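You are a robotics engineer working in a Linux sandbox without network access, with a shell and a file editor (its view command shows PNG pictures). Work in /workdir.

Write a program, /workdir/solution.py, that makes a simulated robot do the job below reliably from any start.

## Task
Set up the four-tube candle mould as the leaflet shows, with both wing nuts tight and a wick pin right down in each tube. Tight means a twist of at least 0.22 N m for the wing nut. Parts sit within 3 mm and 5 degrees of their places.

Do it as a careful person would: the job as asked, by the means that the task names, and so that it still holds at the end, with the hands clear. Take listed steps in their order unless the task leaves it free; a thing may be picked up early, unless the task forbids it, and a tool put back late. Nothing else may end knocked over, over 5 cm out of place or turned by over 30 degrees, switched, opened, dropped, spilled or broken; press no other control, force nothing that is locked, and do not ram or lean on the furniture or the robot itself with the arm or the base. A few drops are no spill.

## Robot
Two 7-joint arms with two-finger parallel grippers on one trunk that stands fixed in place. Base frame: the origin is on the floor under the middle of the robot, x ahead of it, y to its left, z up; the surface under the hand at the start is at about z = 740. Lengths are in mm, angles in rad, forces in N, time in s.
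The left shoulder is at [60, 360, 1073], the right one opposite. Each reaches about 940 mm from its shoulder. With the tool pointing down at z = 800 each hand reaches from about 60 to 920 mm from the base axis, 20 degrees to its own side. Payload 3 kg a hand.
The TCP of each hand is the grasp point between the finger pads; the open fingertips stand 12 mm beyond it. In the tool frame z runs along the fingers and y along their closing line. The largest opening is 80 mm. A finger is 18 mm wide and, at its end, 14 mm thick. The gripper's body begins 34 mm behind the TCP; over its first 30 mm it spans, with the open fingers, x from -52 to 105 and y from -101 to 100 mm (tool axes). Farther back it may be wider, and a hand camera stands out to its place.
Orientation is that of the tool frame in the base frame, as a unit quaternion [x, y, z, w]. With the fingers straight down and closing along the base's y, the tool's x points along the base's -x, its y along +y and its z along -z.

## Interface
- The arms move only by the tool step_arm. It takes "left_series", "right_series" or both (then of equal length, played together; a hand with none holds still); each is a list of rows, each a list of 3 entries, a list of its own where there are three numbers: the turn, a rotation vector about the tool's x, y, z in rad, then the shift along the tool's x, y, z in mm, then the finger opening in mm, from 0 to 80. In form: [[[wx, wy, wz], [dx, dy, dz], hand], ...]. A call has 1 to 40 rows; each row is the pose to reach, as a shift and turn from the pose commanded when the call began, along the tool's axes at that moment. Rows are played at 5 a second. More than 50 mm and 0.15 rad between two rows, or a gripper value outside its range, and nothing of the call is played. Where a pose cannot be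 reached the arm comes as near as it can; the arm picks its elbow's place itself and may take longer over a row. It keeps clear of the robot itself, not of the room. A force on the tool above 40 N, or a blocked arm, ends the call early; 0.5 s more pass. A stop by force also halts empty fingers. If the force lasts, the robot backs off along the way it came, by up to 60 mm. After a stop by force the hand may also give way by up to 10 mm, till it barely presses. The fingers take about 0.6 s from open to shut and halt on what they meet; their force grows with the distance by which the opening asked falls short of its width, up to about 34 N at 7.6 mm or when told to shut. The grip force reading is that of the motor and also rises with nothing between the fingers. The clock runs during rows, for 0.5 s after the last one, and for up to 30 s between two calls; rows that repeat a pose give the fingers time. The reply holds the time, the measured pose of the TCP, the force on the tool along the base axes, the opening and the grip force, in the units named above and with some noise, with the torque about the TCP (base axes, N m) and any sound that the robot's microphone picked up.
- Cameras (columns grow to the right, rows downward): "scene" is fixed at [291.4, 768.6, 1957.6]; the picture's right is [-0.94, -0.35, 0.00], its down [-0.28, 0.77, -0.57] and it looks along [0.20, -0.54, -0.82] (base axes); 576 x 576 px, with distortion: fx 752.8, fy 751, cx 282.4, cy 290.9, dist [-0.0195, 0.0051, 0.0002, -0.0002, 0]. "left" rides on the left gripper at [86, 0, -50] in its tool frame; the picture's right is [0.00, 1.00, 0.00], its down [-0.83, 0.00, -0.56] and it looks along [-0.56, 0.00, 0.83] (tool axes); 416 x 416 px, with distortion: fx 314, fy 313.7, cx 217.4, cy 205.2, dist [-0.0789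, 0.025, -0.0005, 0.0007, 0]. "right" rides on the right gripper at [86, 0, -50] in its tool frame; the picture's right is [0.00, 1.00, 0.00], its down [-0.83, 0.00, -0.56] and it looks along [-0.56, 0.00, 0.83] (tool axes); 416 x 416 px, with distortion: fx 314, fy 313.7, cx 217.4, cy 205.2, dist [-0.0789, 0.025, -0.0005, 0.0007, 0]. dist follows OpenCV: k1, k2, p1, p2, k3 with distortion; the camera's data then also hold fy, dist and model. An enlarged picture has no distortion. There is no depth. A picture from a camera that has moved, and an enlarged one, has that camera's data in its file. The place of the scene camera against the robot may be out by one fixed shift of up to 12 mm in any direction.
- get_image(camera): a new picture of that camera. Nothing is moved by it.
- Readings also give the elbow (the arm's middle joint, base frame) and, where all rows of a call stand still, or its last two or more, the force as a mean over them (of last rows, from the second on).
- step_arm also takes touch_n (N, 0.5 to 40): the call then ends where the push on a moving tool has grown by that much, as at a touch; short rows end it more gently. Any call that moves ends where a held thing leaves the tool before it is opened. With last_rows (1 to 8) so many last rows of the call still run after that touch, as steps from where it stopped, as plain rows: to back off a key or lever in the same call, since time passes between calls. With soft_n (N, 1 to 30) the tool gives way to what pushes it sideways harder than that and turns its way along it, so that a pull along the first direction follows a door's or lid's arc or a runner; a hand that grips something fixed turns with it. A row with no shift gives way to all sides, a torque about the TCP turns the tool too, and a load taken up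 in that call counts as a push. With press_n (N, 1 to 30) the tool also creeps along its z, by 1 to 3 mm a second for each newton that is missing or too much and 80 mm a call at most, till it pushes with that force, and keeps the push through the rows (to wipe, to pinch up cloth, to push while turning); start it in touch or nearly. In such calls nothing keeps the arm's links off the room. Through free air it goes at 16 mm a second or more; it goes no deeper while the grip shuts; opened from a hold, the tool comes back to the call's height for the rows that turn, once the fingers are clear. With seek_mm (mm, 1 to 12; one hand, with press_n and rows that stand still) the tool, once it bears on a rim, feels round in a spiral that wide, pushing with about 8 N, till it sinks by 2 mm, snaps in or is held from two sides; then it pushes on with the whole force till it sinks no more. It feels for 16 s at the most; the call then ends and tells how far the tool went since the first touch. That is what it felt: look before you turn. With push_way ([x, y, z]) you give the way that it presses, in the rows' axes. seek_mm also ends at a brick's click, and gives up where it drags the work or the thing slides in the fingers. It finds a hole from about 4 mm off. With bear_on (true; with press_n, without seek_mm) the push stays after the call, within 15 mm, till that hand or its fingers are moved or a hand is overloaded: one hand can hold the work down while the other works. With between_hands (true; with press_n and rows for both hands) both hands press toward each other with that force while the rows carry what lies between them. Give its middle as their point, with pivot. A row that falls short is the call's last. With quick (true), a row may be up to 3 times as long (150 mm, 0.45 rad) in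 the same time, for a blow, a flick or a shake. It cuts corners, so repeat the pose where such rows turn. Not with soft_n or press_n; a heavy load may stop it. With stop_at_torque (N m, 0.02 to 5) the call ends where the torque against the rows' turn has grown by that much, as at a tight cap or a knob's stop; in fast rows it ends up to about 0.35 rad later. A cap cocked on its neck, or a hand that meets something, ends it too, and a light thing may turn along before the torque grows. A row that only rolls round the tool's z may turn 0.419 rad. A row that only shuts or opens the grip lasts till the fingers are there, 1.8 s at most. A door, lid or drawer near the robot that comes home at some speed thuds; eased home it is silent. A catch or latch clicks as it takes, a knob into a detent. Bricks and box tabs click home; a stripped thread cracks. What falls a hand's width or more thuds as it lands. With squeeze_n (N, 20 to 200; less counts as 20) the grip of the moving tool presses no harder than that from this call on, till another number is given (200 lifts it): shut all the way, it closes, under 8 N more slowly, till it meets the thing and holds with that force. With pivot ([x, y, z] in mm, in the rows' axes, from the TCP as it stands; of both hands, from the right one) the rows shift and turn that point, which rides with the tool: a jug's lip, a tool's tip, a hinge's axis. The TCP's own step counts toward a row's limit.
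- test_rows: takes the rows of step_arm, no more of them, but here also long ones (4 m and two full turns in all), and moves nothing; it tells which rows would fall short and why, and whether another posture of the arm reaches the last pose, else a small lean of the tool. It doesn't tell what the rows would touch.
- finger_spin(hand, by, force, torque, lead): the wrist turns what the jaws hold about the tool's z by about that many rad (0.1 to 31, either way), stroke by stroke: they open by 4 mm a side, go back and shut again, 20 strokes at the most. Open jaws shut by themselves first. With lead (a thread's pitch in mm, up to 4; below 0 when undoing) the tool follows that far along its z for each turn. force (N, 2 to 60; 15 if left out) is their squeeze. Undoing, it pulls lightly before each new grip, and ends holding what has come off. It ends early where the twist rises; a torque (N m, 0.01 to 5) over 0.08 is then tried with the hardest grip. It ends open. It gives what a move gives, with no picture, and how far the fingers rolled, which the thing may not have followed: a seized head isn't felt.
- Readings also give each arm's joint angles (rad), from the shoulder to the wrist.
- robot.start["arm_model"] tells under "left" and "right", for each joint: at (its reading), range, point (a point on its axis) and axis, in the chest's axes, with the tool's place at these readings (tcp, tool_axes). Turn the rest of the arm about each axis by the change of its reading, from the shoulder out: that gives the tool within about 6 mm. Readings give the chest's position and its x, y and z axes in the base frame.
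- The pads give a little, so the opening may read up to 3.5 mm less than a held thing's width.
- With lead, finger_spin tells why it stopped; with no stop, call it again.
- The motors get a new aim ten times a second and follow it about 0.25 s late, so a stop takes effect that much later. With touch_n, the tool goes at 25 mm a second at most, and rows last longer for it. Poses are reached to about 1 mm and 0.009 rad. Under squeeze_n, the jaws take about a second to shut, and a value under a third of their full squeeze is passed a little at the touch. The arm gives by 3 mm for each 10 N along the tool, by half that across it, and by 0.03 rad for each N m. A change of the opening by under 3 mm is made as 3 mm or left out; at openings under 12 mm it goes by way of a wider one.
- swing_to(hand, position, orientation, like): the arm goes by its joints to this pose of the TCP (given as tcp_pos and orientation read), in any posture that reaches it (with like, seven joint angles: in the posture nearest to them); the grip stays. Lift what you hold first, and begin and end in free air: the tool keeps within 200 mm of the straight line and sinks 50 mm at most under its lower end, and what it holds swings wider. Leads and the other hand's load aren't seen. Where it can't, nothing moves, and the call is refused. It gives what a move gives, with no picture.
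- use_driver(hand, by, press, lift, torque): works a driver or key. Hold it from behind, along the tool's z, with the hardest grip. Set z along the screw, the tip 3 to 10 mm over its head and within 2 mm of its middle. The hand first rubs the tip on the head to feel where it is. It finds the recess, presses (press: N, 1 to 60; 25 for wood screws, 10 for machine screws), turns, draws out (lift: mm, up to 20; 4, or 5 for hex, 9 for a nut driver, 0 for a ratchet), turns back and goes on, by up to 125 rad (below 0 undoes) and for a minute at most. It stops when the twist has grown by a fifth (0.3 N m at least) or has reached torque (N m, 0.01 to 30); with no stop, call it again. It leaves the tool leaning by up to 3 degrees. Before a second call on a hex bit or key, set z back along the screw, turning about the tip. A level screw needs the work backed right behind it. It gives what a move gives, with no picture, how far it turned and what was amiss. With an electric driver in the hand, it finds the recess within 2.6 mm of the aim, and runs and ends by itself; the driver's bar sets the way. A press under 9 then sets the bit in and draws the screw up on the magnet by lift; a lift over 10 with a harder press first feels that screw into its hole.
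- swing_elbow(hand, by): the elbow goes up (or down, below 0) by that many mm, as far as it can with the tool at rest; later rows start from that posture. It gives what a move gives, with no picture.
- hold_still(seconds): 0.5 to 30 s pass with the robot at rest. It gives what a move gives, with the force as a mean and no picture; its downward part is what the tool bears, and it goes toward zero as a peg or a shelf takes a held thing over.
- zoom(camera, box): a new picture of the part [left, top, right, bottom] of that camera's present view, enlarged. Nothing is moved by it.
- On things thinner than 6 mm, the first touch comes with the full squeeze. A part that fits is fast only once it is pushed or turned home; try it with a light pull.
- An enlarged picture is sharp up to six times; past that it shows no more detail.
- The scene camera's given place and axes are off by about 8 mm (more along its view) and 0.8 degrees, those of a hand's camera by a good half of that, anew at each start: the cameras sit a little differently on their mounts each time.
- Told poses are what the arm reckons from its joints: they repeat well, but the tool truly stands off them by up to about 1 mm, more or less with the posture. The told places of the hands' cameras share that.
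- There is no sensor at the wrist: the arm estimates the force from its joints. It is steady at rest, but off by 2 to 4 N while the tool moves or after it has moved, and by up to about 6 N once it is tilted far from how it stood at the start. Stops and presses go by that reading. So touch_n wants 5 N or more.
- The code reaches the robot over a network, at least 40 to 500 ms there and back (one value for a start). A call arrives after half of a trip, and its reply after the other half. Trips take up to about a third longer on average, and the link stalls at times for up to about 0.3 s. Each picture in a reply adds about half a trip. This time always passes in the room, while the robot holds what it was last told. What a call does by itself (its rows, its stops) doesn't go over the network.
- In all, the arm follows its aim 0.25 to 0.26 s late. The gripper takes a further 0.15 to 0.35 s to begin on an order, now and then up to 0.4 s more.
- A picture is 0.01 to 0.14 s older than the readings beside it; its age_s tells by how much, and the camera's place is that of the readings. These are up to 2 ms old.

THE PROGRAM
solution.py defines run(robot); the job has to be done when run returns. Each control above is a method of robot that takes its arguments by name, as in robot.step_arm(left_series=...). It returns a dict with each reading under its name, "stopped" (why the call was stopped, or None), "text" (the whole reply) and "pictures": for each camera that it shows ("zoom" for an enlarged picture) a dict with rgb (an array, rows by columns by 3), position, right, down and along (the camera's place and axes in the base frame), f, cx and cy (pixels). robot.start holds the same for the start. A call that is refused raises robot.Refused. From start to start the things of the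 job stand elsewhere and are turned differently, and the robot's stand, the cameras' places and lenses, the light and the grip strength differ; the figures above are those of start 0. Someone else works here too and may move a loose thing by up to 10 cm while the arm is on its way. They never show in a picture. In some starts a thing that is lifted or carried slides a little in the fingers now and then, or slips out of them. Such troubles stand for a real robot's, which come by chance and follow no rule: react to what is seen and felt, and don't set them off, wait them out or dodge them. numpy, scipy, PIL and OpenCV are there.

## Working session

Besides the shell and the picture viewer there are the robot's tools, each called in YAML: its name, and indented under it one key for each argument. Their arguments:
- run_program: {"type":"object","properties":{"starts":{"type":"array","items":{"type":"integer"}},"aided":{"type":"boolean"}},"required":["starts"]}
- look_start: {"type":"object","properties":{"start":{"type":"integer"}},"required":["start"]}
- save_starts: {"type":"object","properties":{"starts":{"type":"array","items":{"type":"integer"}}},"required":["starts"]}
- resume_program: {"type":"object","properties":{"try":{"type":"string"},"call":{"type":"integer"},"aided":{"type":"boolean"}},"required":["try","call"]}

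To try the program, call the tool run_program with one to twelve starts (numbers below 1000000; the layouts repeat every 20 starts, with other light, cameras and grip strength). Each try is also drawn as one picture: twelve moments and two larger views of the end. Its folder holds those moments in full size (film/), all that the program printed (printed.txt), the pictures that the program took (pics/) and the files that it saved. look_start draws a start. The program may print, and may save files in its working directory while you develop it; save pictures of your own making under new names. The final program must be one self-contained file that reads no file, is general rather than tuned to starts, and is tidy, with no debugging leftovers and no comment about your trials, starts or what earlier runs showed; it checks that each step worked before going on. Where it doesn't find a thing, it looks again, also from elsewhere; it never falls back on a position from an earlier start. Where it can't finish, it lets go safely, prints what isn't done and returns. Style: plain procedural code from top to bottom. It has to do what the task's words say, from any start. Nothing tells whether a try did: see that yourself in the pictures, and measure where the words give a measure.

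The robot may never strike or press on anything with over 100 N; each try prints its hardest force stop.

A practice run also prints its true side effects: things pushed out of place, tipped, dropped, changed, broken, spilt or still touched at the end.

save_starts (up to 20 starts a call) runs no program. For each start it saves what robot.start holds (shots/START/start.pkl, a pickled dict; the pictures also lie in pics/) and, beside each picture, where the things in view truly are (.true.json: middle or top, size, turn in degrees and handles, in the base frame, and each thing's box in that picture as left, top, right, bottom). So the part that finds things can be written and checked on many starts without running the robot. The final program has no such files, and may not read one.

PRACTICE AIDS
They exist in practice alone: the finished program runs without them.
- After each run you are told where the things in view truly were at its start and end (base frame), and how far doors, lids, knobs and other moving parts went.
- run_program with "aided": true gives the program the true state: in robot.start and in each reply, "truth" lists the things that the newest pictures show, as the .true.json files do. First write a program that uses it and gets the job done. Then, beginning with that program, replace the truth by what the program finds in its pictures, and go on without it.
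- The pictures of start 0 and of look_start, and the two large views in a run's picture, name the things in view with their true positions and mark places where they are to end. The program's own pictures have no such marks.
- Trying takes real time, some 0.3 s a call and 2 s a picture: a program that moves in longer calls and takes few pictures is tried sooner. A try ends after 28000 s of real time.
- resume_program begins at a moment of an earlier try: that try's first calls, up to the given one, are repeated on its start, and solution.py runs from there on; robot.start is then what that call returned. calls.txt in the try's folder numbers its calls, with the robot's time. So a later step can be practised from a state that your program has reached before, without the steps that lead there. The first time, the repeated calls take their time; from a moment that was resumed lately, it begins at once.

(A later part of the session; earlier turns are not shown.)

```bash
cd /workdir && cat src/75_nuts.py src/80_steps.py src/90_run.py; cat dev/dbg.py dev/build.sh dev/rep.sh
```

```text
# ---------------------------------------------------------------- the wing nuts

THREAD = 1.25
TIGHT = 0.30
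FIRST_TURN = 165
# The tool's pose in a nut's frame with the fingers shut on the hub, one on each side of the wings.
FLAT_GRIP = pose([0, 0, 15.5], tool_down(0))


def best_sweep(hands, nut, seat, grip, span):
    """The first hand that can turn a nut clockwise by a span of degrees, and the nut's seat at the start; or None."""
    around, seats = surroundings(nut), spun(seat, 15)
    for hand in hands:
        tools = [mould() @ place @ grip for place in seats]
        costs = np.array([pose_cost(hand, tool, False, 52, around, np.inf) for tool in tools])
        totals = np.full(len(seats), np.inf)
        for k in range(len(seats)):
            window = k - np.arange(span // 15 + 1)
            if tool_yaw(hand, tools[k]) > tool_yaw(hand, tools[window[-1]]):
                totals[k] = costs[window].max() + costs[window].mean()
        if np.isfinite(totals.min()):
            return hand, seats[totals.argmin()]
    return None, None


def start_nut(robot, hand, seat):
    """Set the held nut on its stud and turn it till a light pull shows that the thread has caught."""
    nut = ARM[hand]["held"]
    _, seat = best_sweep([hand], nut, seat, np.linalg.inv(ARM[hand]["hold"]), FIRST_TURN)
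    if seat is None:
        raise Trouble("there is no room to start the wing nut")
    line_up(robot, hand, seat)
    creep(robot, hand, over(hand, mould() @ seat, SEATS["nut"][1] + 3), over(hand, mould() @ seat, 0), stride=1.0)
    turns = [nudge([0, 0, 0, 0, 0, -angle], pose(nut["place"][:3, 3])) for angle in np.linspace(0, FIRST_TURN, 22)]
    press(robot, hand, [each @ ARM[hand]["pose"] for each in turns], 5)
    low = ARM[hand]["pose"]
    creep(robot, hand, shifted(low, 7 * UP), stride=1.0)
    if not is_at(hand, low, 3.5):
        go(robot, hand, shifted(ARM[hand]["pose"], 25 * UP), stride=10.0)
        raise Trouble("the wing nut did not catch its thread")
    nut["seat"] = np.linalg.inv(mould()) @ pose(nut["place"][:3, 3], rot_z(heading(nut["place"][:3, 0])))
    nut["hand"] = hand
    let_go(robot, hand)


def sight_nut(robot, hand, nut):
    """Correct a nut's height on its stud and the way its wings point."""
    views, guess = [close_up(robot, hand, skin_of(nut))], nut["place"]
    for spin in (12, 45, 90, 135):
        nut["place"] = guess @ pose([0, 0, 0], rot_z(spin))
        fit(nut, views, (0.6, 0.6, 0.8, 0, 0, 18))
        fit(nut, views, (0.3, 0.3, 0.4, 0, 0, 4))
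        if support(nut, views) > 0.55:
            nut["place"] = pose([*guess[:2, 3], (guess[2, 3] + nut["place"][2, 3]) / 2], nut["place"][:3, :3])
            nut["seat"] = np.linalg.inv(mould()) @ nut["place"]
            return
    nut["place"] = guess
    raise Trouble("the wing nut does not show on its stud")


def roll_to(robot, hand, yaw, step, **options):
    """Roll an upright tool round its own axis to a yaw, and return the twist that it feels there at rest."""
    angle = tool_yaw(hand, ARM[hand]["pose"]) - yaw
    count = int(abs(angle) / step) + 1
    play(robot, {hand: [ARM[hand]["pose"] @ pose([0, 0, 0], rot_z(angle * min(k / count, 1))) for k in range(1, count + 3)]},
         **options)
    return ARM[hand]["moment"][2]


def stroke(robot, hand, nut, last, idle):
    """Grip a nut and turn it as far as the last yaw, or till it is tight; let go, and return its twist."""
    yaw = first = tool_yaw(hand, ARM[hand]["pose"])
    height, twist = height_over(nut, seat_of("nut", 0)), idle
    fingers(robot, hand, 0)
    for _ in range(40):
        if 11 < ARM[hand]["opening"] < 19 and yaw > last + 3 and twist - idle < TIGHT + 0.08:
            if twist - idle > 0.1:
                twist = roll_to(robot, hand, yaw - 5, 6)
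            else:
                roll_to(robot, hand, last, 22 if height > 2 else 7, stop_at_torque=0.6)
                twist = roll_to(robot, hand, tool_yaw(hand, ARM[hand]["pose"]) - 3, 6)
            yaw = tool_yaw(hand, ARM[hand]["pose"])
    held = ARM[hand]["pose"]
    fingers(robot, hand, 54)
    pulled = (held - ARM[hand]["pose"])[:2, 3]
    nut["place"] = pose(nut["place"][:3, 3] + [*(0.6 * pulled), -min(THREAD * (first - yaw) / 360, max(height, 0))],
                        rot_z(yaw - first) @ nut["place"][:3, :3])
    return twist


def tighten(robot, nut):
    """Run a nut down its stud, half a turn at a time, till the twist that it takes shows it to be tight."""
    span = 210
    carry_parts(things("frame")[0])
    hand, first = best_sweep([nut["hand"], OTHER[nut["hand"]]], nut, nut["seat"], FLAT_GRIP, span)
    if hand is None:
        raise Trouble("there is no room to tighten the wing nut")
    last, idle = tool_yaw(hand, mould() @ first @ FLAT_GRIP) - span, None

    def astride():
        yaw = last + span - (last + span - heading(nut["place"][:3, 0])) % 180
        return pose(apply(nut["place"], FLAT_GRIP[:3, 3]), tool_down(yaw))

    travel(robot, hand, shifted(astride(), 40 * UP), 54)
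    sight_nut(robot, hand, nut)
    go(robot, hand, shifted(astride(), 40 * UP), shifted(astride(), 20 * UP))
    for _ in range(26):
        roll_to(robot, hand, tool_yaw(hand, astride()), 22)
        go(robot, hand, astride(), stride=8.0)
        twist = stroke(robot, hand, nut, last, ARM[hand]["moment"][2] if idle is None else idle)
        idle = ARM[hand]["moment"][2]
        sight_nut(robot, hand, nut)
        if twist - idle > TIGHT:
            nut["tight"] = height_over(nut, seat_of("nut", 0)) < 2
            break
    go(robot, hand, shifted(ARM[hand]["pose"], 45 * UP), stride=10.0)
    if not nut.get("tight"):
        raise Trouble("the wing nut did not come tight on its spacer")


# ---------------------------------------------------------------- what to move next

def seat_of(kind, x):
    return pose([x, 0, SEATS[kind][0]], rot_z(90 if kind == "pin" else 0))


def seated(kind, x):
    """The parts of a kind that sit in the mould at this place along it: one or none."""
    return [part for part in things(kind) if "seat" in part and abs(part["seat"][0, 3] - x) < 5]


def at_mould(part):
    return (np.abs(apply(np.linalg.inv(mould()), middle_of(part))[:2]) < SHAPES["frame"]["box"][1, :2]).all()


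def tipped(part, degrees):
    """The attitude of a fallen part when its axis is turned to so many degrees from upright."""
    return turn([1, 0, 0], degrees) @ rot_z(-roll_of(part))


def standing_goals(part):
    """Places at which a fallen part stands up when let go, though held a little tipped; for a pin, the free tubes."""
    if part["kind"] == "pin":
        return [(rise / 5, shifted(place, rise * UP)) for x in SLOTS if not seated("pin", x)
                for rise in (3, 12) for place in spun(mould() @ seat_of("pin", x), 15)]
    tips = (0,) if part["kind"] == "tube" else (0, 10, -10, 18, -18, 24, -24, 29, -29)
    return resting_goals(part, [(abs(tip) / 4, tipped(part, tip)) for tip in tips])


def roomy_goals(part):
    """Free places to shift a part to; for a fallen one, priced by how well it can be taken there to be stood up."""
    if upright(part):
        return [] if part["kind"] == "pin" else resting_goals(part, [(0.0, part["place"][:3, :3])])
    around, goals = surroundings(part), []
    as_it_is = (2 + 15 * abs(part["place"][2, 2]), part["place"][:3, :3])
    for price, place in resting_goals(part, [(0.0, tipped(part, 90)), (0.0, tipped(part, -90)), as_it_is]):
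        ease = 12.0
        for _, tool, width in grips(dict(part, place=place)):
            if tool[:3, 2] @ place[:3, 2] < -0.35:
                ease = min([ease] + [pose_cost(hand, tool, True, round(width) + 14, around, ease) for hand in HANDS])
        goals.append((price + ease, place))
    return goals


def next_move(kind, x):
    """The plan for the next move toward filling a seat: into it if that can be, else to a handier place."""
    def seat_goals(_):
        return [(0.0, place) for place in spun(mould() @ seat_of(kind, x), 180 if kind in ("trough", "pin") else 15)]

    def serves(hand, grip):
        starts_nut = kind == "nut" and goals_for is seat_goals
        return not starts_nut or best_sweep([hand], part, seat_of(kind, x), grip, FIRST_TURN + 15)[0]

    loose = [part for part in things(*HOLDS) if "seat" not in part]
    wanted = [part for part in loose if part["kind"] == kind]
    wanted = [part for part in wanted if at_mould(part)] or wanted
    standing, fallen = ([part for part in wanted if upright(part) == state] for state in (True, False))
    gaps = [(min(np.linalg.norm(skin_of(part) - middle_of(other), axis=1).min() for other in wanted), part)
            for part in loose if wanted and part["kind"] not in (kind, "trough") and not part.get("moves")]
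    beside = [part for gap, part in sorted(gaps, key=lambda entry: entry[0]) if gap < 110]
    choices = [(standing * (kind != "pin"), seat_goals, 12), (fallen, standing_goals, 22), (fallen, roomy_goals, 35),
               (standing, seat_goals, 12), (standing, roomy_goals, 18), (standing, seat_goals, 45),
               (fallen, standing_goals, 45), (wanted, roomy_goals, 60)] + [([part], roomy_goals, 60) for part in beside]
    for parts, goals_for, bound in choices:
        plan = None
        for part in parts:
            if goals_for is not roomy_goals or part.get("moves", 0) < 4:
                holds = grips(part) + (pinches(part) if goals_for is roomy_goals else [])
                plan = choose(part, holds, goals_for(part), plan["cost"] if plan else bound, serves) or plan
        if plan:
            return dict(plan, seat=np.linalg.inv(mould()) @ plan["goal"] if goals_for is seat_goals else None)
    for part in wanted:
        forget(part)
    raise Trouble("no %s can be brought to its seat" % kind)


# ---------------------------------------------------------------- the job

STEPS = ([(kind, SLOTS[k]) for kind in ("former", "tube") for k in (0, 3, 1, 2)] + [("trough", 0.0)]
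         + [(kind, x) for kind in ("spacer", "nut") for x in STUDS] + [("pin", x) for x in SLOTS])


def is_done(kind, x):
    return any(kind != "nut" or part.get("tight") for part in seated(kind, x))


def deliver(robot, plan):
    """Bring the held part where the plan wants it, or back where it was if that has failed three times."""
    hand, part = plan["hand"], plan["thing"]
    plan["tries"] = plan.get("tries", 0) + 1
    if plan["tries"] > 3 and (part["kind"] != "pin" or plan["origin"][2, 2] < 0.8):
        set_down(robot, hand, plan["origin"], plan["tool"])
    elif plan["seat"] is None and part["kind"] == "pin" and plan["goal"][2, 2] > 0.8:
        stand_in_tube(robot, hand, plan["goal"], plan["end"])
    elif plan["seat"] is None:
        set_down(robot, hand, plan["goal"], plan["end"])
    elif part["kind"] == "nut":
        start_nut(robot, hand, plan["seat"])
    else:
        put_in(robot, hand, plan["seat"])


def recover(robot, plan):
    """Find out what a failed move has left behind, and look for whatever is lost."""
    note(robot.hold_still(seconds=1.5))
    if plan:
        FAILED_POSES.extend((plan["hand"], plan[end]) for end in ("tool", "end"))
    if plan and has_slipped(plan["hand"]):
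        hand, part = plan["hand"], plan["thing"]
        let_go(robot, hand)
        close = plan["seat"] is not None and np.linalg.norm((part["place"] - mould() @ plan["seat"])[:2, 3]) < 15
        if not (close and sits_right(robot, hand, part, plan["seat"])):
            forget(part)
    find_missing(robot)


def fill_seat(robot, kind, x):
    """Do one step of the leaflet, in as many moves and tries as it takes."""
    plan, failed = None, False
    for _ in range(14):
        try:
            if failed:
                recover(robot, plan)
            if not seated(kind, x):
                if not (plan and ARM[plan["hand"]]["held"]):
                    plan = None
                    for part in things(kind):
                        if not upright(part) and not part.get("studied"):
                            look_closely(robot, part)
                    plan = next_move(kind, x)
                    take(robot, plan)
                deliver(robot, plan)
            if kind == "nut" and seated(kind, x):
                tighten(robot, seated(kind, x)[0])
            failed = False
        except (Trouble, robot.Refused) as trouble:
            print("Setback:", trouble)
            failed = True
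        if is_done(kind, x):
            return
    raise Trouble("too many setbacks with the %s" % kind)


def withdraw(robot, hand):
    """Lower anything still held till it rests, let go of it, and take the hand out of the way."""
    try:
        if ARM[hand]["held"]:
            drop = skin_of(ARM[hand]["held"])[:, 2].min() - TABLE
            move(robot, hand, shifted(ARM[hand]["pose"], -(drop + 3) * UP), stride=4.0, touch_n=6.0)
            let_go(robot, hand)
        park(robot, hand)
    except (Trouble, robot.Refused) as trouble:
        print("The %s hand stays where it is: %s" % (hand, trouble))


def run(robot):
    wake(robot)
    try:
        survey(robot)
        find_missing(robot)
        if lacking("frame"):
            raise Trouble("the mould's frame was not found")
        for kind, x in STEPS:
            fill_seat(robot, kind, x)
    except (Trouble, robot.Refused) as trouble:
        print("Stopped:", trouble)
    for hand in HANDS:
        withdraw(robot, hand)
    left = ["%s at %+.0f mm" % step for step in STEPS if not is_done(*step)]
    print("Not done: " + ", ".join(left) if left else "The mould is set up.")

# ======== development only
import pickle, glob, os, time as _time, traceback
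np.set_printoptions(precision=2, suppress=True, linewidth=200)
LOG = open('log.txt', 'w'); DBG = {'n': 0, 'time': 0, 'quiet': False, 'pic': 0, 'views': []}
def log(*a):
    print('[%d %.0f]' % (DBG['n'], DBG['time']), *a, file=LOG, flush=True)
_print = print
def print(*a, **k):
    _print(*a, **k)
    if 'file' not in k: log('PRINT', *a)
class Spy:
    def __init__(s, robot): s.r = robot; s.start = robot.start; s.Refused = robot.Refused
    def __getattr__(s, name):
        def call(**k):
            r = getattr(s.r, name)(**k); DBG['n'] += 1; DBG['time'] = r.get('time', DBG['time']); DBG['last'] = r
            opts = {a: b for a, b in k.items() if not a.endswith(('_series', '_way', 'position', 'like', 'orientation'))}
            if name not in ('get_image', 'zoom') and (r.get('stopped') or opts or 'sound' in r['text'] or 'heard' in r['text']):
                h = k.get('hand') or ('left' if 'left_series' in k else 'right')
                extra = [l for l in r['text'].split('\n') if not l.startswith(('left_', 'right_', 'time', 'chest', 'left joints', 'right joints'))]
                log(name, h[0], opts, 'pos', np.array(r.get(h + '_tcp_pos')), 'F', np.array(r.get(h + '_wrist_force')), 'M', np.array(r.get(h + '_moment')), 'open', r.get(h + '_opening'), '|', ' '.join(extra).replace('the force on the tool changed by as much as was asked', 'touch').split('; the commanded pose now')[0][:200])
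            return r
        return call
_fit = fit
def fit(thing, views, slack, pivot=None):
    before = thing['place']; _fit(thing, views, slack, pivot)
    if DBG['quiet']: return
    P = pose(skin_of(thing).mean(0)) if pivot is None else pivot
    d = np.linalg.inv(P) @ thing['place'] @ np.linalg.inv(before) @ P
    v = views[-1]; im = cv2.resize(v['rgb'], None, fx=1.5, fy=1.5, interpolation=cv2.INTER_CUBIC)
    for p in np.rint((outline_in(v, thing)[1] + .5) * 1.5 - .5).astype(int): im[max(p[1], 0):p[1] + 1, max(p[0], 0):p[0] + 1] = (255, 255, 0)
    DBG['pic'] += 1; os.makedirs('fits', exist_ok=True); cv2.imwrite('fits/%03d.jpg' % DBG['pic'], im[..., ::-1])
    pickle.dump(dict(views=views, thing=[k for k, t in enumerate(THINGS) if t is thing], THINGS=THINGS, before=before, slack=slack, pivot=pivot, me=thing), open('fits/%03d.pkl' % DBG['pic'], 'wb'))
    log('  fit#%d' % DBG['pic'], thing['kind'], 'held' if any(ARM[h]['held'] is thing for h in HANDS) else '', d[:3, 3], np.degrees(Rotation.from_matrix(d[:3, :3]).as_rotvec()), 'sup %.2f' % support(thing, views), 'at', thing['place'][:3, 3])
_search = search
def search(chart, kind, count):
    DBG['quiet'] = True; r = _search(chart, kind, count); DBG['quiet'] = False
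    log('search', kind, count, [(np.round(middle_of(t)).astype(int).tolist(), int(np.degrees(np.arccos(np.clip(t['place'][2, 2], -1, 1))))) for t in r]); return r
_take = take
def take(robot, plan):
    T = plan['tool']
    log('TAKE', plan['thing']['kind'], plan['hand'], 'cost %.1f lean %.0f yaw %.0f' % (plan['cost'], lean_of(T), tool_yaw(plan['hand'], T)), 'slanted' * plan['slanted'], 'open', plan['opening'], T[:3, 3], 'to seat' if plan['seat'] is not None else 'to rest %s tip %.0f' % (plan['goal'][:3, 3], np.degrees(np.arccos(plan['goal'][2, 2] * .99999))))
    _take(robot, plan); log('  width', ARM[plan['hand']]['opening'])
def checkpoint(tag):
    pickle.dump(dict(ARM=ARM, WORLD=WORLD, THINGS=THINGS, time=DBG['time'], n=DBG['n'], tag=tag), open('state_%04d.pkl' % DBG['n'], 'wb')); log('CHECKPOINT', tag)
def restore(robot):
    if robot.start.get('time', 0) < 0.5: return False
    for f in sorted(glob.glob('/workdir/runs/*/state_*.pkl'), reverse=True):
        S = pickle.load(open(f, 'rb'))
        if abs(S['time'] - robot.start['time']) < 0.3 and all(np.linalg.norm(S['ARM'][h]['pose'][:3, 3] - robot.start[h + '_tcp_pos']) < 1 for h in HANDS):
            ARM.update(S['ARM']); WORLD.update(S['WORLD']); THINGS[:] = S['THINGS']; DBG.update(n=S['n'], time=S['time']); note(robot.start); log('RESTORED', f); return True
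    raise RuntimeError('no state for time %s' % robot.start['time'])

_fill_seat = fill_seat
def fill_seat(robot, kind, x):
    if is_done(kind, x): return
    checkpoint('%s %d' % (kind, x)); _fill_seat(robot, kind, x)
_fingers = fingers
def fingers(robot, hand, opening):
    _fingers(robot, hand, opening)
    if opening == 0 and not 11 < ARM[hand]['opening'] < 19: log('  shut', ARM[hand]['opening'])
_let_go = let_go
def let_go(robot, hand):
    log('  let go', ARM[hand]['held']['kind'], ARM[hand]['held']['place'][:3, 3], 'F', ARM[hand]['force']); _let_go(robot, hand)
_roll_to, _stroke = roll_to, stroke
def roll_to(robot, hand, yaw, step, **o):
    m = _roll_to(robot, hand, yaw, step, **o)
    if ARM[hand]['opening'] < 30 and not o: log('     M %.2f' % m, 'yaw %.0f' % tool_yaw(hand, ARM[hand]['pose']), 'open', ARM[hand]['opening'], 'F', ARM[hand]['force'])
    return m
def stroke(robot, hand, nut, last, idle):
    y = tool_yaw(hand, ARM[hand]['pose']); m = _stroke(robot, hand, nut, last, idle)
    log('  STROKE %s from %.0f twist %.2f idle %.2f' % (hand, y, m - ARM[hand]['moment'][2], ARM[hand]['moment'][2]), 'nut', nut['place'][:3, 3], 'h %.1f' % height_over(nut, seat_of('nut', 0))); return m
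_wake, _survey, _run = wake, survey, run
def run(robot):
    global wake, survey
    robot = Spy(robot); t0 = _time.time()
    if restore(robot): wake = survey = lambda robot: None
    try: _run(robot)
    except Exception: print(traceback.format_exc())
    checkpoint('end'); log('REAL %.0f s, cpu %.0f s' % (_time.time() - t0, _time.process_time()))

_go = go
def go(robot, hand, *targets, stride=30.0):
    try:
        _go(robot, hand, *targets, stride=stride)
        q = posture(hand, ARM[hand]['pose'])
        if q is None or np.abs(q - ARM[hand]['angles']).max() > 0.7: log('   posture', hand, ARM[hand]['pose'][:3, 3], ARM[hand]['angles'], q)
    except Trouble:
        d = np.linalg.inv(targets[-1]) @ ARM[hand]['pose']
        log('GO FAILED', targets[-1][:3, 3], 'miss', d[:3, 3], np.degrees(Rotation.from_matrix(d[:3, :3]).as_rotvec()), ARM[hand]['angles'], DBG['last']['text'][-300:].replace('\n', ' ')); raise
_route = route
def route(hand, target):
    r = _route(hand, target)
    if r is None: log('NO ROUTE', hand, target[:3, 3]); pickle.dump(dict(ARM=ARM, WORLD=WORLD, THINGS=THINGS, hand=hand, target=target), open('noroute_%04d.pkl' % DBG['n'], 'wb'))
    return r
#!/bin/bash
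cd /workdir; cat src/*.py > solution.py; for f in "$@"; do cat dev/$f.py >> solution.py; done; python3 -m py_compile solution.py && python3 -m pyflakes solution.py 2>/dev/null | head; wc -l solution.py
#!/bin/bash
# short report of a batch
cd /workdir
for r in runs/$1_start*; do echo "== ${r#runs/} $(grep REAL $r/log.txt | cut -d']' -f2) seeks $(grep -c seek_mm $r/log.txt) twists $(awk '/STROKE/{t=$8} /CHECKPOINT/{if(t!="")printf "%s ",t; t=""}' $r/log.txt)"
grep -nE "Setback|leant|thud|its limit|Traceback|  posture" $r/log.txt | sed -E 's/PRINT //; s/\{.*\} //; s/F \[.*open/open/' | cut -c1-${2:-170} | head -${3:-8}; done
```

```bash
cd /workdir && cat src/50_plan.py src/60_look.py
```

```text
# ---------------------------------------------------------------- keeping clear

CORNER, CELL, CELLS = np.array([0.0, -900.0]), 2.0, (650, 900)
# Sideways and upward gaps to look for, and what it costs to do without each.
GAPS = ((2.5, 0.5, np.inf), (4.5, 1.0, 6.0), (6.0, 1.5, 2.5), (8.5, 2.0, 1.2), (12.0, 3.0, 0.6))
ASIDE = np.array([650.0, 0.0, 1000.0])
RUN_IN = 90.0
UPPER_ARM_UPRIGHT = np.array([0.0, 0.0, 0.0, 2.05, 0.0, 1.09, 0.0])
# About how far the hand moves for a radian of each joint.
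LEVERS = np.array([300, 400, 300, 400, 150, 200, 110])
PARK = {hand: pose([330, 350 * SIDE[hand], 1330], tool_down(0)) for hand in HANDS}


def box_skin(low, high, spacing):
    grid = np.stack(np.meshgrid(*(np.linspace(a, b, int((b - a) / spacing) + 2) for a, b in zip(low, high))), -1)
    grid = grid.reshape(-1, 3)
    return grid[(np.isclose(grid, low) | np.isclose(grid, high)).any(1)]


def hand_skin(opening):
    """Points on the hand and on the arm's last link, in the tool frame, the fingertips first."""
    if opening not in HAND_SKINS:
        skins = [box_skin(low, high, 3.5 if k < 4 else 6.0) for k, (low, high) in enumerate(hand_boxes(opening))]
        skins += [box_skin((-32, -92, -158), (32, 92, -102), 8.0)]
        skins += [ring(46 if z > -160 else 58, z, 6.0)[0] for z in range(-102, -300, -7)]
        HAND_SKINS[opening] = np.concatenate(skins)
    return HAND_SKINS[opening]


def arm_skin(hand, angles):
    """Points round the wrist and the forearm."""
    _, axes, joints = forward(hand, angles)
    ball = unit(box_skin((-1, -1, -1), (1, 1, 1), 0.3))
    middles = [(joints[5] + side * axes[5], 70) for side in (-45, 0, 45)]
    middles += [(joints[5] + share * (joints[3] - joints[5]), 110) for share in (0.25, 0.5, 0.75, 1.0)]
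    return np.concatenate([middle + radius * ball for middle, radius in middles])


def cells_of(points):
    row, column = (np.clip((points[:, k] - CORNER[k]) / CELL + 0.5, 0, CELLS[k] - 1).astype(int) for k in (0, 1))
    return row * CELLS[1] + column


def relief(points, sideways, upward):
    """The heights under which nothing may come that is to keep these gaps to the points."""
    heights = np.zeros(CELLS, np.float32)
    np.maximum.at(heights.ravel(), cells_of(points), (points[:, 2] + upward).astype(np.float32))
    span = np.arange(-int(sideways / CELL), int(sideways / CELL) + 1) * CELL
    return cv2.dilate(heights, (np.hypot(span, span[:, None]) <= sideways + 0.4).astype(np.uint8))


def clear_of(heights, points):
    return (points[:, 2] > heights.take(cells_of(points))).all()


def clutter(*spared):
    """Points on all things but the spared ones."""
    return np.concatenate([apply(thing["place"], SHAPES[thing["kind"]][part]) for part in ("skin", "edges")
                           for thing in THINGS if not any(thing is each for each in spared)])


def surroundings(*spared):
    points = clutter(*spared)
    return {"points": points[points[:, 2] > TRAY + 1],
            "reliefs": [relief(points, sideways, upward) for sideways, upward, _ in GAPS]}


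def side_wall():
    return min([-530] + [tray["place"][1, 3] - 255 for tray in things("right tray")])


def in_room(points):
    """Whether points stay off the side wall, the back wall and the shelf over the table's back."""
    x, y, z = points.T
    return (y > side_wall()).all() and (x < 1000).all() and not ((x > 680) & (z > 1400)).any()


def floor_at(point):
    for tray in things("left tray", "right tray"):
        if (np.abs(apply(np.linalg.inv(tray["place"]), point)[:2]) < SHAPES[tray["kind"]]["box"][1, :2]).all():
            return TRAY
    return TABLE


def lean_of(tool):
    return np.degrees(np.arccos(np.clip(-tool[2, 2], -1, 1)))


def gap_cost(tool, slanted, opening, around):
    """What it costs that the hand passes close to things, coming from straight above or along its fingers."""
    if slanted:
        if (opening, "reliefs") not in HAND_SKINS:
            HAND_SKINS[opening, "reliefs"] = [relief(hand_skin(opening) + ASIDE, *gaps[:2]) for gaps in GAPS]
        reliefs, points = HAND_SKINS[opening, "reliefs"], apply(np.linalg.inv(tool), around["points"]) + ASIDE
    else:
        reliefs, points = around["reliefs"], apply(tool, hand_skin(opening))
    close = points[points[:, 2] <= reliefs[-1].take(cells_of(points))]
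    return sum(price for heights, (_, _, price) in zip(reliefs, GAPS) if not clear_of(heights, close))


def way_out(tool, slanted):
    return -tool[:3, 2] if slanted else UP


def pose_cost(hand, tool, slanted, opening, around, bound, headroom=RUN_IN):
    """How awkward it is to come to a tool pose; infinite if that cannot be, or costs over the bound."""
    cost = lean_of(tool) / 20 + 8 * abs(tool[2, 1]) + slanted
    cost += sum(2.0 for other, failed in FAILED_POSES if other == hand and alike(tool, failed, 20, 25))
    if cost >= bound or abs(tool_yaw(hand, tool) - middle_yaw(hand, tool)) > 157:
        return np.inf
    points = apply(tool, hand_skin(opening))
    floor = np.where(hand_skin(opening)[:, 2] > -9, floor_at(tool[:3, 3]) + 0.8, TRAY + 3)
    run_in = (RUN_IN if slanted else headroom) * way_out(tool, slanted)
    if (points[:, 2] < floor).any() or not in_room(points + slanted * run_in):
        return np.inf
    cost += gap_cost(tool, slanted, opening, around)
    limits = np.array(WORLD["arm_model"][hand]["range"])
    for swivel, price in ((0.0, 0.0), (0.4, 3.0)):
        angles = posture(hand, tool, None, swivel) if cost + price < bound else None
        raised = None if angles is None else posture(hand, shifted(tool, run_in), angles, swivel)
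        spare = np.zeros(7) if raised is None else np.abs(np.array([angles, raised])[..., None] - limits).min((0, 2))
        if spare[6] > 0.1:
            break
    else:
        return np.inf
    arm = arm_skin(hand, angles)
    if spare[3] < 0.09 or not (clear_of(around["reliefs"][-1], arm) and in_room(arm) and arm[:, 2].min() > TRAY + 25):
        return np.inf
    price += 2 * max(1.1 - angles[3], 0) + 8 * max(0.3 - abs(angles[5]), 0) + 3 * abs(angles[2] * np.sin(angles[1]))
    return cost + price + 3 * np.maximum(0.45 - spare, 0).sum() + 0.15 * abs(angles[6])


def postures_along(stops, stride):
    """Sets of joint angles that lead from the first of the given ones through the others, the hand moving so far each."""
    return [angles for first, last in zip(stops, stops[1:])
            for angles in np.linspace(first, last, int(np.abs(last - first) @ LEVERS / stride) + 2)[1:]]


def way_is_free(hand, stops, heights, skin):
    """Whether the arm can swing through sets of joint angles with itself and points in the tool frame above a relief."""
    outmost = np.concatenate([arm_skin(hand, ARM[hand]["angles"]), apply(ARM[hand]["pose"], skin)])[:, 1].min()
    leeway = [0, max(side_wall() + 8 - outmost, 0), 0]
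    for k, angles in enumerate(stops[:1] + postures_along(stops, 12)):
        points = np.concatenate([apply(forward(hand, angles)[0], skin)] + ([] if k % 3 else [arm_skin(hand, angles)]))
        if not (clear_of(heights, points) and in_room(points + leeway) and points[:, 2].min() > TRAY + 20):
            return False
    return True


def route(hand, target):
    """Sets of joint angles by which to swing from over the hand's place to over a pose; None if there is no way.

    The way is as low as is safe. Its detour has the upper arm upright, where a shoulder that has wound round can be
    turned back without moving the hand.
    """
    start, held = ARM[hand]["pose"], ARM[hand]["held"]
    skin = np.concatenate([hand_skin(60)] + ([apply(np.linalg.inv(start), skin_of(held))] if held else []))
    for gap, detour in ((25, False), (25, True), (12, False), (12, True)):
        heights, ends = relief(clutter(held), gap, gap), [ARM[hand]["angles"], None]
        for level in np.arange(min(start[2, 3], target[2, 3]), 1200, 20):
            tools = [shifted(tool, max(level - tool[2, 3], 0) * UP) for tool in (start, target)]
            raised = [any_posture(hand, tool, near) for tool, near in zip(tools, ends)]
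            ends = [lower if angles is None else angles for angles, lower in zip(raised, ends)]
            if ends[1] is None:
                return None
            wound = np.clip(ends[0][2], -2.7, 2.7) * np.array([-1, 0, 1, 0, 0, 0, 0])
            vias = detour * ([UPPER_ARM_UPRIGHT + wound] * int(abs(wound[2]) > 0.6) + [UPPER_ARM_UPRIGHT])
            if way_is_free(hand, [ends[0], *vias, ends[1]], heights, skin):
                return [ends[0], *vias, ends[1]]
    return None


def go(robot, hand, *targets, stride=30.0):
    """Go through tool poses in free air, and make sure of getting there."""
    stopped = move(robot, hand, *targets, stride=stride, rest=2)
    if not stopped and not is_at(hand, targets[-1], 6):
        stopped = move(robot, hand, targets[-1], stride=stride, rest=2)
    if stopped or not is_at(hand, targets[-1], 6):
        raise Trouble("the %s hand did not get through (%s)" % (hand, stopped or "out of reach"))


def swing(robot, hand, angles):
    """Go to a posture by the joints; if the robot will not, lead the tool along the same way."""
    tool = forward(hand, angles)[0]
    try:
        reply = note(robot.swing_to(hand=hand, position=tool[:3, 3].tolist(), like=angles.tolist(),
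                                    orientation=Rotation.from_matrix(tool[:3, :3]).as_quat().tolist()))
        if reply["stopped"]:
            raise Trouble("the %s arm did not get through (%s)" % (hand, reply["stopped"]))
    except robot.Refused:
        go(robot, hand, *(forward(hand, each)[0] for each in postures_along([ARM[hand]["angles"], angles], 80)))


def travel(robot, hand, target, opening=None):
    """With the other hand out of the way, take one up, over all things and down to a pose, setting its fingers."""
    if target is not PARK[hand]:
        park(robot, OTHER[hand])
    for _ in range(5):
        stops = route(hand, target)
        if not stops or is_at(hand, forward(hand, stops[0])[0], 8):
            break
        go(robot, hand, forward(hand, stops[0])[0])
        stops = None
    if not stops:
        raise Trouble("no free way for the %s hand" % hand)
    if opening not in (None, ARM[hand]["grip"]):
        fingers(robot, hand, opening)
    for angles in postures_along(stops, 600):
        swing(robot, hand, angles)
    go(robot, hand, target)


def park(robot, hand):
    if not is_at(hand, PARK[hand], 20):
        travel(robot, hand, PARK[hand])


# ---------------------------------------------------------------- choosing grips

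# Each part's holds: its width between the fingers, the height of the point to hold it by, the tool's yaw against it,
# how far the tool may stay beside and behind that point, and how far it may lean against the part's axis.
HOLDS = {"former": [(29.3, 23, 90, (0,), (9.5,), 12), (40.0, 14, 90, (0,), (6.5, 8.5), 180)],
         "tube": [(34.0, 98, 90, (0,), (0.0, 5.0), 180)],
         "trough": [(56.0, 14, 0, (0, -15, 15, -30, 30), (0.0, 4.0), 180)],
         "spacer": [(18.0, 10, 90, (0, -3, 3, -5.5, 5.5), (4.0, 6.5), 180)],
         "nut": [(41.2, 16, 90, (0, -3.5, 3.5, -5.5, 5.5), (1.0, 5.0, 7.5), 180)],
         "pin": [(13.0, 23, 90, (0, -3.5, 3.5, -5.5, 5.5), (6.5, 8.0), 180)]}
# How much wider than a part the fingers may come down, and what each costs.
OPENINGS = ((14, 0.0), (8, 1.0), (5, 3.0))
TURNED = ("former", "tube", "spacer")
ACROSS_WINGS = np.array([[0.84, 0, -0.54], [0.84, 0, 0.54]])
PITCHES = (0, 6, -6, 12, -12, 21, -21, 32)
PITCHES_LYING = (-45, -48, -52, -58, -66, -76, -90, 66, 69, 73, 80, 90, 100)


def upright(thing):
    return thing["place"][2, 2] > 0.95


def roll_of(thing):
    """By how much a lying thing has to be turned about its own axis for its x axis to be level."""
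    return np.degrees(np.arctan(-thing["place"][2, 0] / (thing["place"][2, 1] + 1e-9)))


def down_to_wing(tool):
    """A grip on a fallen nut's tips moved so that the fingers' lowest edge is at the wing that rests on the floor."""
    side = 1 if tool[2, 0] < 0 else -1
    edge = apply(tool, [2 * side, 0, 0])
    edge[2] = max(floor_at(edge) + 0.9, tool[2, 3] - 9)
    return shifted(tool, edge - apply(tool, [9 * side, 0, 12]))


def grips(thing):
    """The ways to hold a thing as it now rests: a small cost, the tool's pose, and the width between the pads."""
    kind, place, found = thing["kind"], thing["place"], []
    pitches, spin = PITCHES, 0.0
    if place[2, 2] < -0.7:
        pitches = [wrap(180 + pitch) for pitch in PITCHES + (-32, 45)]
    elif not upright(thing):
        pitches, spin = PITCHES_LYING, roll_of(thing)
    for width, height, yaw, asides, gaps, lean in HOLDS[kind]:
        centres = [place @ pose([0, 0, height], tool_down(yaw + spin + angle, pitch))
                   for pitch in pitches if abs(pitch) <= lean
                   for angle in range(0, 360, 15 if kind in TURNED and not spin else 180)]
        if kind == "nut" and spin:
            return [(0.0, down_to_wing(centre), width) for centre in centres if abs(spin) < 23]
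        found += [(0.4 * k + 0.15 * min(abs(aside), 6), centre @ pose([aside, 0, -gap]), width)
                  for centre in centres for aside in asides for k, gap in enumerate(gaps)]
    return found


def pinches(thing):
    """Other ways to hold a low thing, good enough to shift it: wherever two of its sides face each other."""
    points = apply(thing["place"], np.concatenate([SHAPES[thing["kind"]][part] for part in ("skin", "edges")]))
    middle, found = skin_of(thing).mean(0), []
    levels = np.arange(floor_at(middle) + 1.5, points[:, 2].max() - 2.5, 2.0)
    axes = np.r_[np.eye(3), ACROSS_WINGS] if thing["kind"] == "nut" else np.eye(3)
    yaws = [heading(axis) + 90 for axis in axes @ thing["place"][:3, :3].T if abs(axis[2]) < 0.4]
    if thing["kind"] in TURNED:
        yaws = range(0, 180, 15) if abs(thing["place"][2, 2]) > 0.9 else heading(thing["place"][:3, 2]) + np.array([0, 90])
    for yaw, pitch in [(yaw, pitch) for yaw in yaws for pitch in (0, 12, -12, 24, -24) if len(levels) < 20]:
        rotation = tool_down(yaw, pitch)
        x, y, z = ((points - middle) @ rotation).T
        for aside, level in [(aside, level) for aside in np.arange(x.min() - 4, x.max() + 4, 3.0) for level in levels]:
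            reach = (level - middle[2] + 9 * abs(rotation[2, 0]) - aside * rotation[2, 0]) / rotation[2, 2]
            between, swept = ((np.abs(x - aside) < 9 + margin) & (z < reach + margin) for margin in (-2.0, 1.5))
            if between.sum() < 8 or np.ptp(y[swept]) > np.ptp(y[between]) + 0.6:
                continue
            low, high = y[between].min(), y[between].max()
            pads = [np.c_[x, z][between & touching] for touching in (y < low + 0.5, y > high - 0.5)]
            skew = np.linalg.norm(pads[0][:, None] - pads[1], axis=-1).min() / (high - low + 4)
            if skew < 0.3 and 2.5 < high - low < 60:
                tool = pose(middle + rotation @ [aside, (low + high) / 2, reach - 12], rotation)
                depth = reach - max(pad[:, 1].min() for pad in pads)
                cost = 1 + 8 * skew + np.hypot(aside, (low + high) / 2) / 25 + 12 / depth + 4 * (high - low < 3.5)
                found += [(cost, tool @ pose([0, 0, 0], rot_z(flip)), round(high - low)) for flip in (0, 180)]
    return sorted(found, key=lambda entry: entry[0])


def spun(place, step):
    return [place @ pose([0, 0, 0], rot_z(angle)) for angle in range(0, 360, step)]


def choose(thing, holds, goals, bound, serves):
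    """The hand, the grip and the goal, of a list of (cost, place), with which a thing is best moved; None if none do.

    serves tells whether a hand with a grip, given in the thing's frame, can do what has to follow.
    """
    if not goals:
        return None
    around, best, placings = surroundings(thing), None, {}
    slants = (False,) if thing["kind"] == "pin" and upright(thing) else (False, True)
    rooms = [RUN_IN + 80 * (thing["kind"] == "pin" and place[2, 2] > 0.8) for place in (thing["place"], goals[0][1])]
    for hand in sorted(HANDS, key=lambda hand: -SIDE[hand] * thing["place"][1, 3]):
        crossing = max(-SIDE[hand] * thing["place"][1, 3], 0) / 40
        for extra, tool, width in holds:
            grip = np.linalg.inv(thing["place"]) @ tool
            ends = np.array([goal for _, goal in goals]) @ grip
            keys = [(hand, width, end.tobytes()) for end in np.round(ends, 2) + 0.0]
            for slanted, (spare, tight) in [(slanted, entry) for slanted in slants for entry in OPENINGS]:
                least = min(price + placings.get(key, 0.0) for (price, _), key in zip(goals, keys))
                opening, cost = max(round(width) + spare, 12), crossing + extra + tight
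                cost += pose_cost(hand, tool, slanted, opening, around, bound - cost - least, rooms[0])
                for (price, goal), end, key in zip(goals, ends, keys):
                    if key not in placings and cost + price + lean_of(end) / 20 < bound:
                        placings[key] = pose_cost(hand, end, False, round(width) + 8, around, bound - price, rooms[1])
                    if cost + price + placings.get(key, np.inf) < bound and not serves(hand, grip):
                        placings.update(dict.fromkeys(keys, np.inf))
                    if cost + price + placings.get(key, np.inf) < bound:
                        bound = cost + price + placings[key]
                        best = {"cost": bound, "thing": thing, "hand": hand, "tool": tool, "width": width,
                                "opening": opening, "slanted": slanted, "goal": goal, "end": end}
    return best


def free_spots(thing):
    """The three points on the table or in a tray with most room round them."""
    heights = relief(clutter(thing), 0, 0)
    table = np.zeros(CELLS, np.uint8)
    feet = np.concatenate([skin_of(each) for each in things("left tray", "right tray", "frame", "leaflet")])
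    rows, columns = np.unravel_index(cells_of(feet[feet[:, 2] < TABLE + 20]), CELLS)
    cv2.fillConvexPoly(table, cv2.convexHull(np.c_[columns, rows].astype(np.int32)), 1)
    near, tall = (CELL * cv2.distanceTransform(free.astype(np.uint8), cv2.DIST_L2, 5)
                  for free in ((heights < TRAY + 2) & (table > 0), heights < TABLE + 55))
    points = CORNER + CELL * np.stack(np.indices(CELLS), -1)
    room = near - np.abs(SHAPES[thing["kind"]]["box"][:, :2]).max()
    worth = np.minimum(room, 20 + SHAPES[thing["kind"]]["box"][1, 2]) + 0.3 * np.minimum(tall, 130)
    worth -= np.linalg.norm(points - thing["place"][:2, 3], axis=-1) / 15
    worth[room < 10], spots = -np.inf, []
    while len(spots) < 3 and np.isfinite(worth.max()):
        spot = points[np.unravel_index(worth.argmax(), CELLS)]
        worth[np.linalg.norm(points - spot, axis=-1) < 70] = -np.inf
        spots.append(np.r_[spot, floor_at(np.r_[spot, TABLE])])
    return spots


def resting_goals(thing, attitudes):
    """Free places at which to put a part down in any of these (cost, rotation), at any yaw, with their costs."""
    goals, heights = [], relief(clutter(thing), 9, 0)
    for rank, spot in enumerate(free_spots(thing)):
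        for cost, rotation in [(cost, rot_z(yaw) @ rotation) for cost, rotation in attitudes for yaw in range(0, 360, 30)]:
            points = SHAPES[thing["kind"]]["edges"] @ rotation.T
            goal = pose(spot - [*(points.min(0) + points.max(0))[:2] / 2, points[:, 2].min()], rotation)
            if clear_of(heights, (points + goal[:3, 3]) * [1, 1, 0] + (spot[2] + 1) * UP):
                goals.append((cost + 0.3 * rank, goal))
    return goals


# ---------------------------------------------------------------- looking round

MIDDLES = {"left": (520, 340), "right": (520, -280)}
# What there is to find, how many, and on which hand's side it is sought first.
STOCK = {"leaflet": (1, None), "frame": (1, None), "left tray": (1, "left"), "right tray": (1, "right"),
         "tube": (4, "left"), "former": (4, "left"), "block": (1, "right"), "trough": (1, "right"),
         "pin": (4, "right"), "spacer": (2, "right"), "nut": (2, "right")}


def lacking(kind):
    return STOCK[kind][0] - len(things(kind))


def forget(thing):
    WORLD["last seen"] = middle_of(thing)[:2]
    THINGS[:] = [other for other in THINGS if other is not thing]


def survey(robot):
    """Picture the table from several sides, learn how the cameras sit, and find the things."""
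    views = {hand: [] for hand in HANDS}
    for x, distance, yaw, pitch in ((520, 430, 0, 32), (720, 480, 0, 5), (520, 430, -90, 20), (540, 430, -170, 25),
                                    (520, 430, 60, 15)):
        paths = {hand: path(hand, ARM[hand]["pose"], aim([x, MIDDLES[hand][1], TRAY], distance, yaw * SIDE[hand], pitch))
                 for hand in HANDS}
        stopped = play(robot, {hand: poses + poses[-1:] * 2 for hand, poses in paths.items()})
        if stopped:
            raise Trouble("the hands were stopped while looking round (%s)" % stopped)
        for hand in HANDS:
            views[hand].append(picture(robot, hand))
    for hand in HANDS:
        go(robot, hand, aim([560, 40, TRAY], 470, -20 * SIDE[hand], 15))
        views[hand].append(picture(robot, hand))
        go(robot, hand, PARK[hand])
        ARM[hand]["mount"] = calibrate(views[hand], MIDDLES[hand])
        views[hand] = [mounted(view, ARM[hand]["mount"]) for view in views[hand]]
    between = [views[hand][k] for hand in HANDS for k in (1, -1)]
    search(table_map(between, (760, 0), (150, 330)), "leaflet", 1)
    charts = {None: table_map(between, (560, 30), (200, 260)), "left": table_map(views["left"], (560, 330), (300, 240)),
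              "right": table_map(views["right"], (600, -290), (340, 260))}
    for kind, (_, side) in STOCK.items():
        if lacking(kind):
            search(charts[side], kind, lacking(kind))


def stations(robot, point, distance, count):
    """Aim the nearer hand's camera at a point on the table from so many sides, giving the hand at each."""
    hand = "left" if point[1] > 0 else "right"
    for yaw, pitch in ((0, 28), (-70, 15), (-130, 24), (55, 15), (-20, 0), (20, 10), (-90, 30)):
        target = aim([point[0], point[1], TRAY], distance, yaw * SIDE[hand], pitch)
        if count and route(hand, target):
            travel(robot, hand, target, None if ARM[hand]["held"] else 80)
            count -= 1
            yield hand


def look_closely(robot, part):
    """See exactly how a fallen part lies, from two sides."""
    views = [close_up(robot, hand, skin_of(part), 20) for hand in stations(robot, middle_of(part), 330, 2)]
    for slack in ((3, 3, 3, 5, 5, 12), (1, 1, 1, 2, 2, 5)):
        fit(part, views, slack, part["place"])
    if views and support(part, views) < 0.45:
        forget(part)
        raise Trouble("the %s is not where it was thought to lie" % part["kind"])
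    part.update(slack=(2, 2, 2, 1.5, 1.5, 2), studied=True)


def has_gone(thing, views):
    """Whether pictures that take in a loose thing's place show that it is not there."""
    if thing["kind"] in ("frame", "leaflet") or "seat" in thing or any(ARM[hand]["held"] is thing for hand in HANDS):
        return False
    views = [view for view in views if in_sight(view, project(view, skin_of(thing))).mean() > 0.9]
    return sum(len(outline_in(view, thing)[0]) > 25 for view in views) > 1 and support(thing, views) < 0.25


def find_missing(robot):
    """Look for the things that are not known, first where one was last seen, then further and further from there."""
    near = WORLD.get("last seen", np.array([560.0, 0.0]))
    spots = [np.array([x, y]) for x in (450, 700) for y in (-330, -90, 150, 390)]
    for spot in [near] + sorted(spots, key=lambda spot: np.linalg.norm(spot - near)):
        if any(lacking(kind) for kind in STOCK):
            chart = table_map([picture(robot, hand) for hand in stations(robot, spot, 420, 4)], spot, (230, 230))
            THINGS[:] = [thing for thing in THINGS if not has_gone(thing, chart["views"])]
            for kind in STOCK:
                if lacking(kind) and chart["views"]:
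                    search(chart, kind, lacking(kind))


def find_frame(robot):
    """Find the frame anew after it has been moved."""
    old = things("frame")[0]
    forget(old)
    find_missing(robot)
    if lacking("frame"):
        THINGS.append(old)
    frame = things("frame")[0]
    if frame["place"][:3, 0] @ old["place"][:3, 0] < 0:
        frame["place"] = frame["place"] @ pose([0, 0, 0], rot_z(180))
    carry_parts(frame)
```

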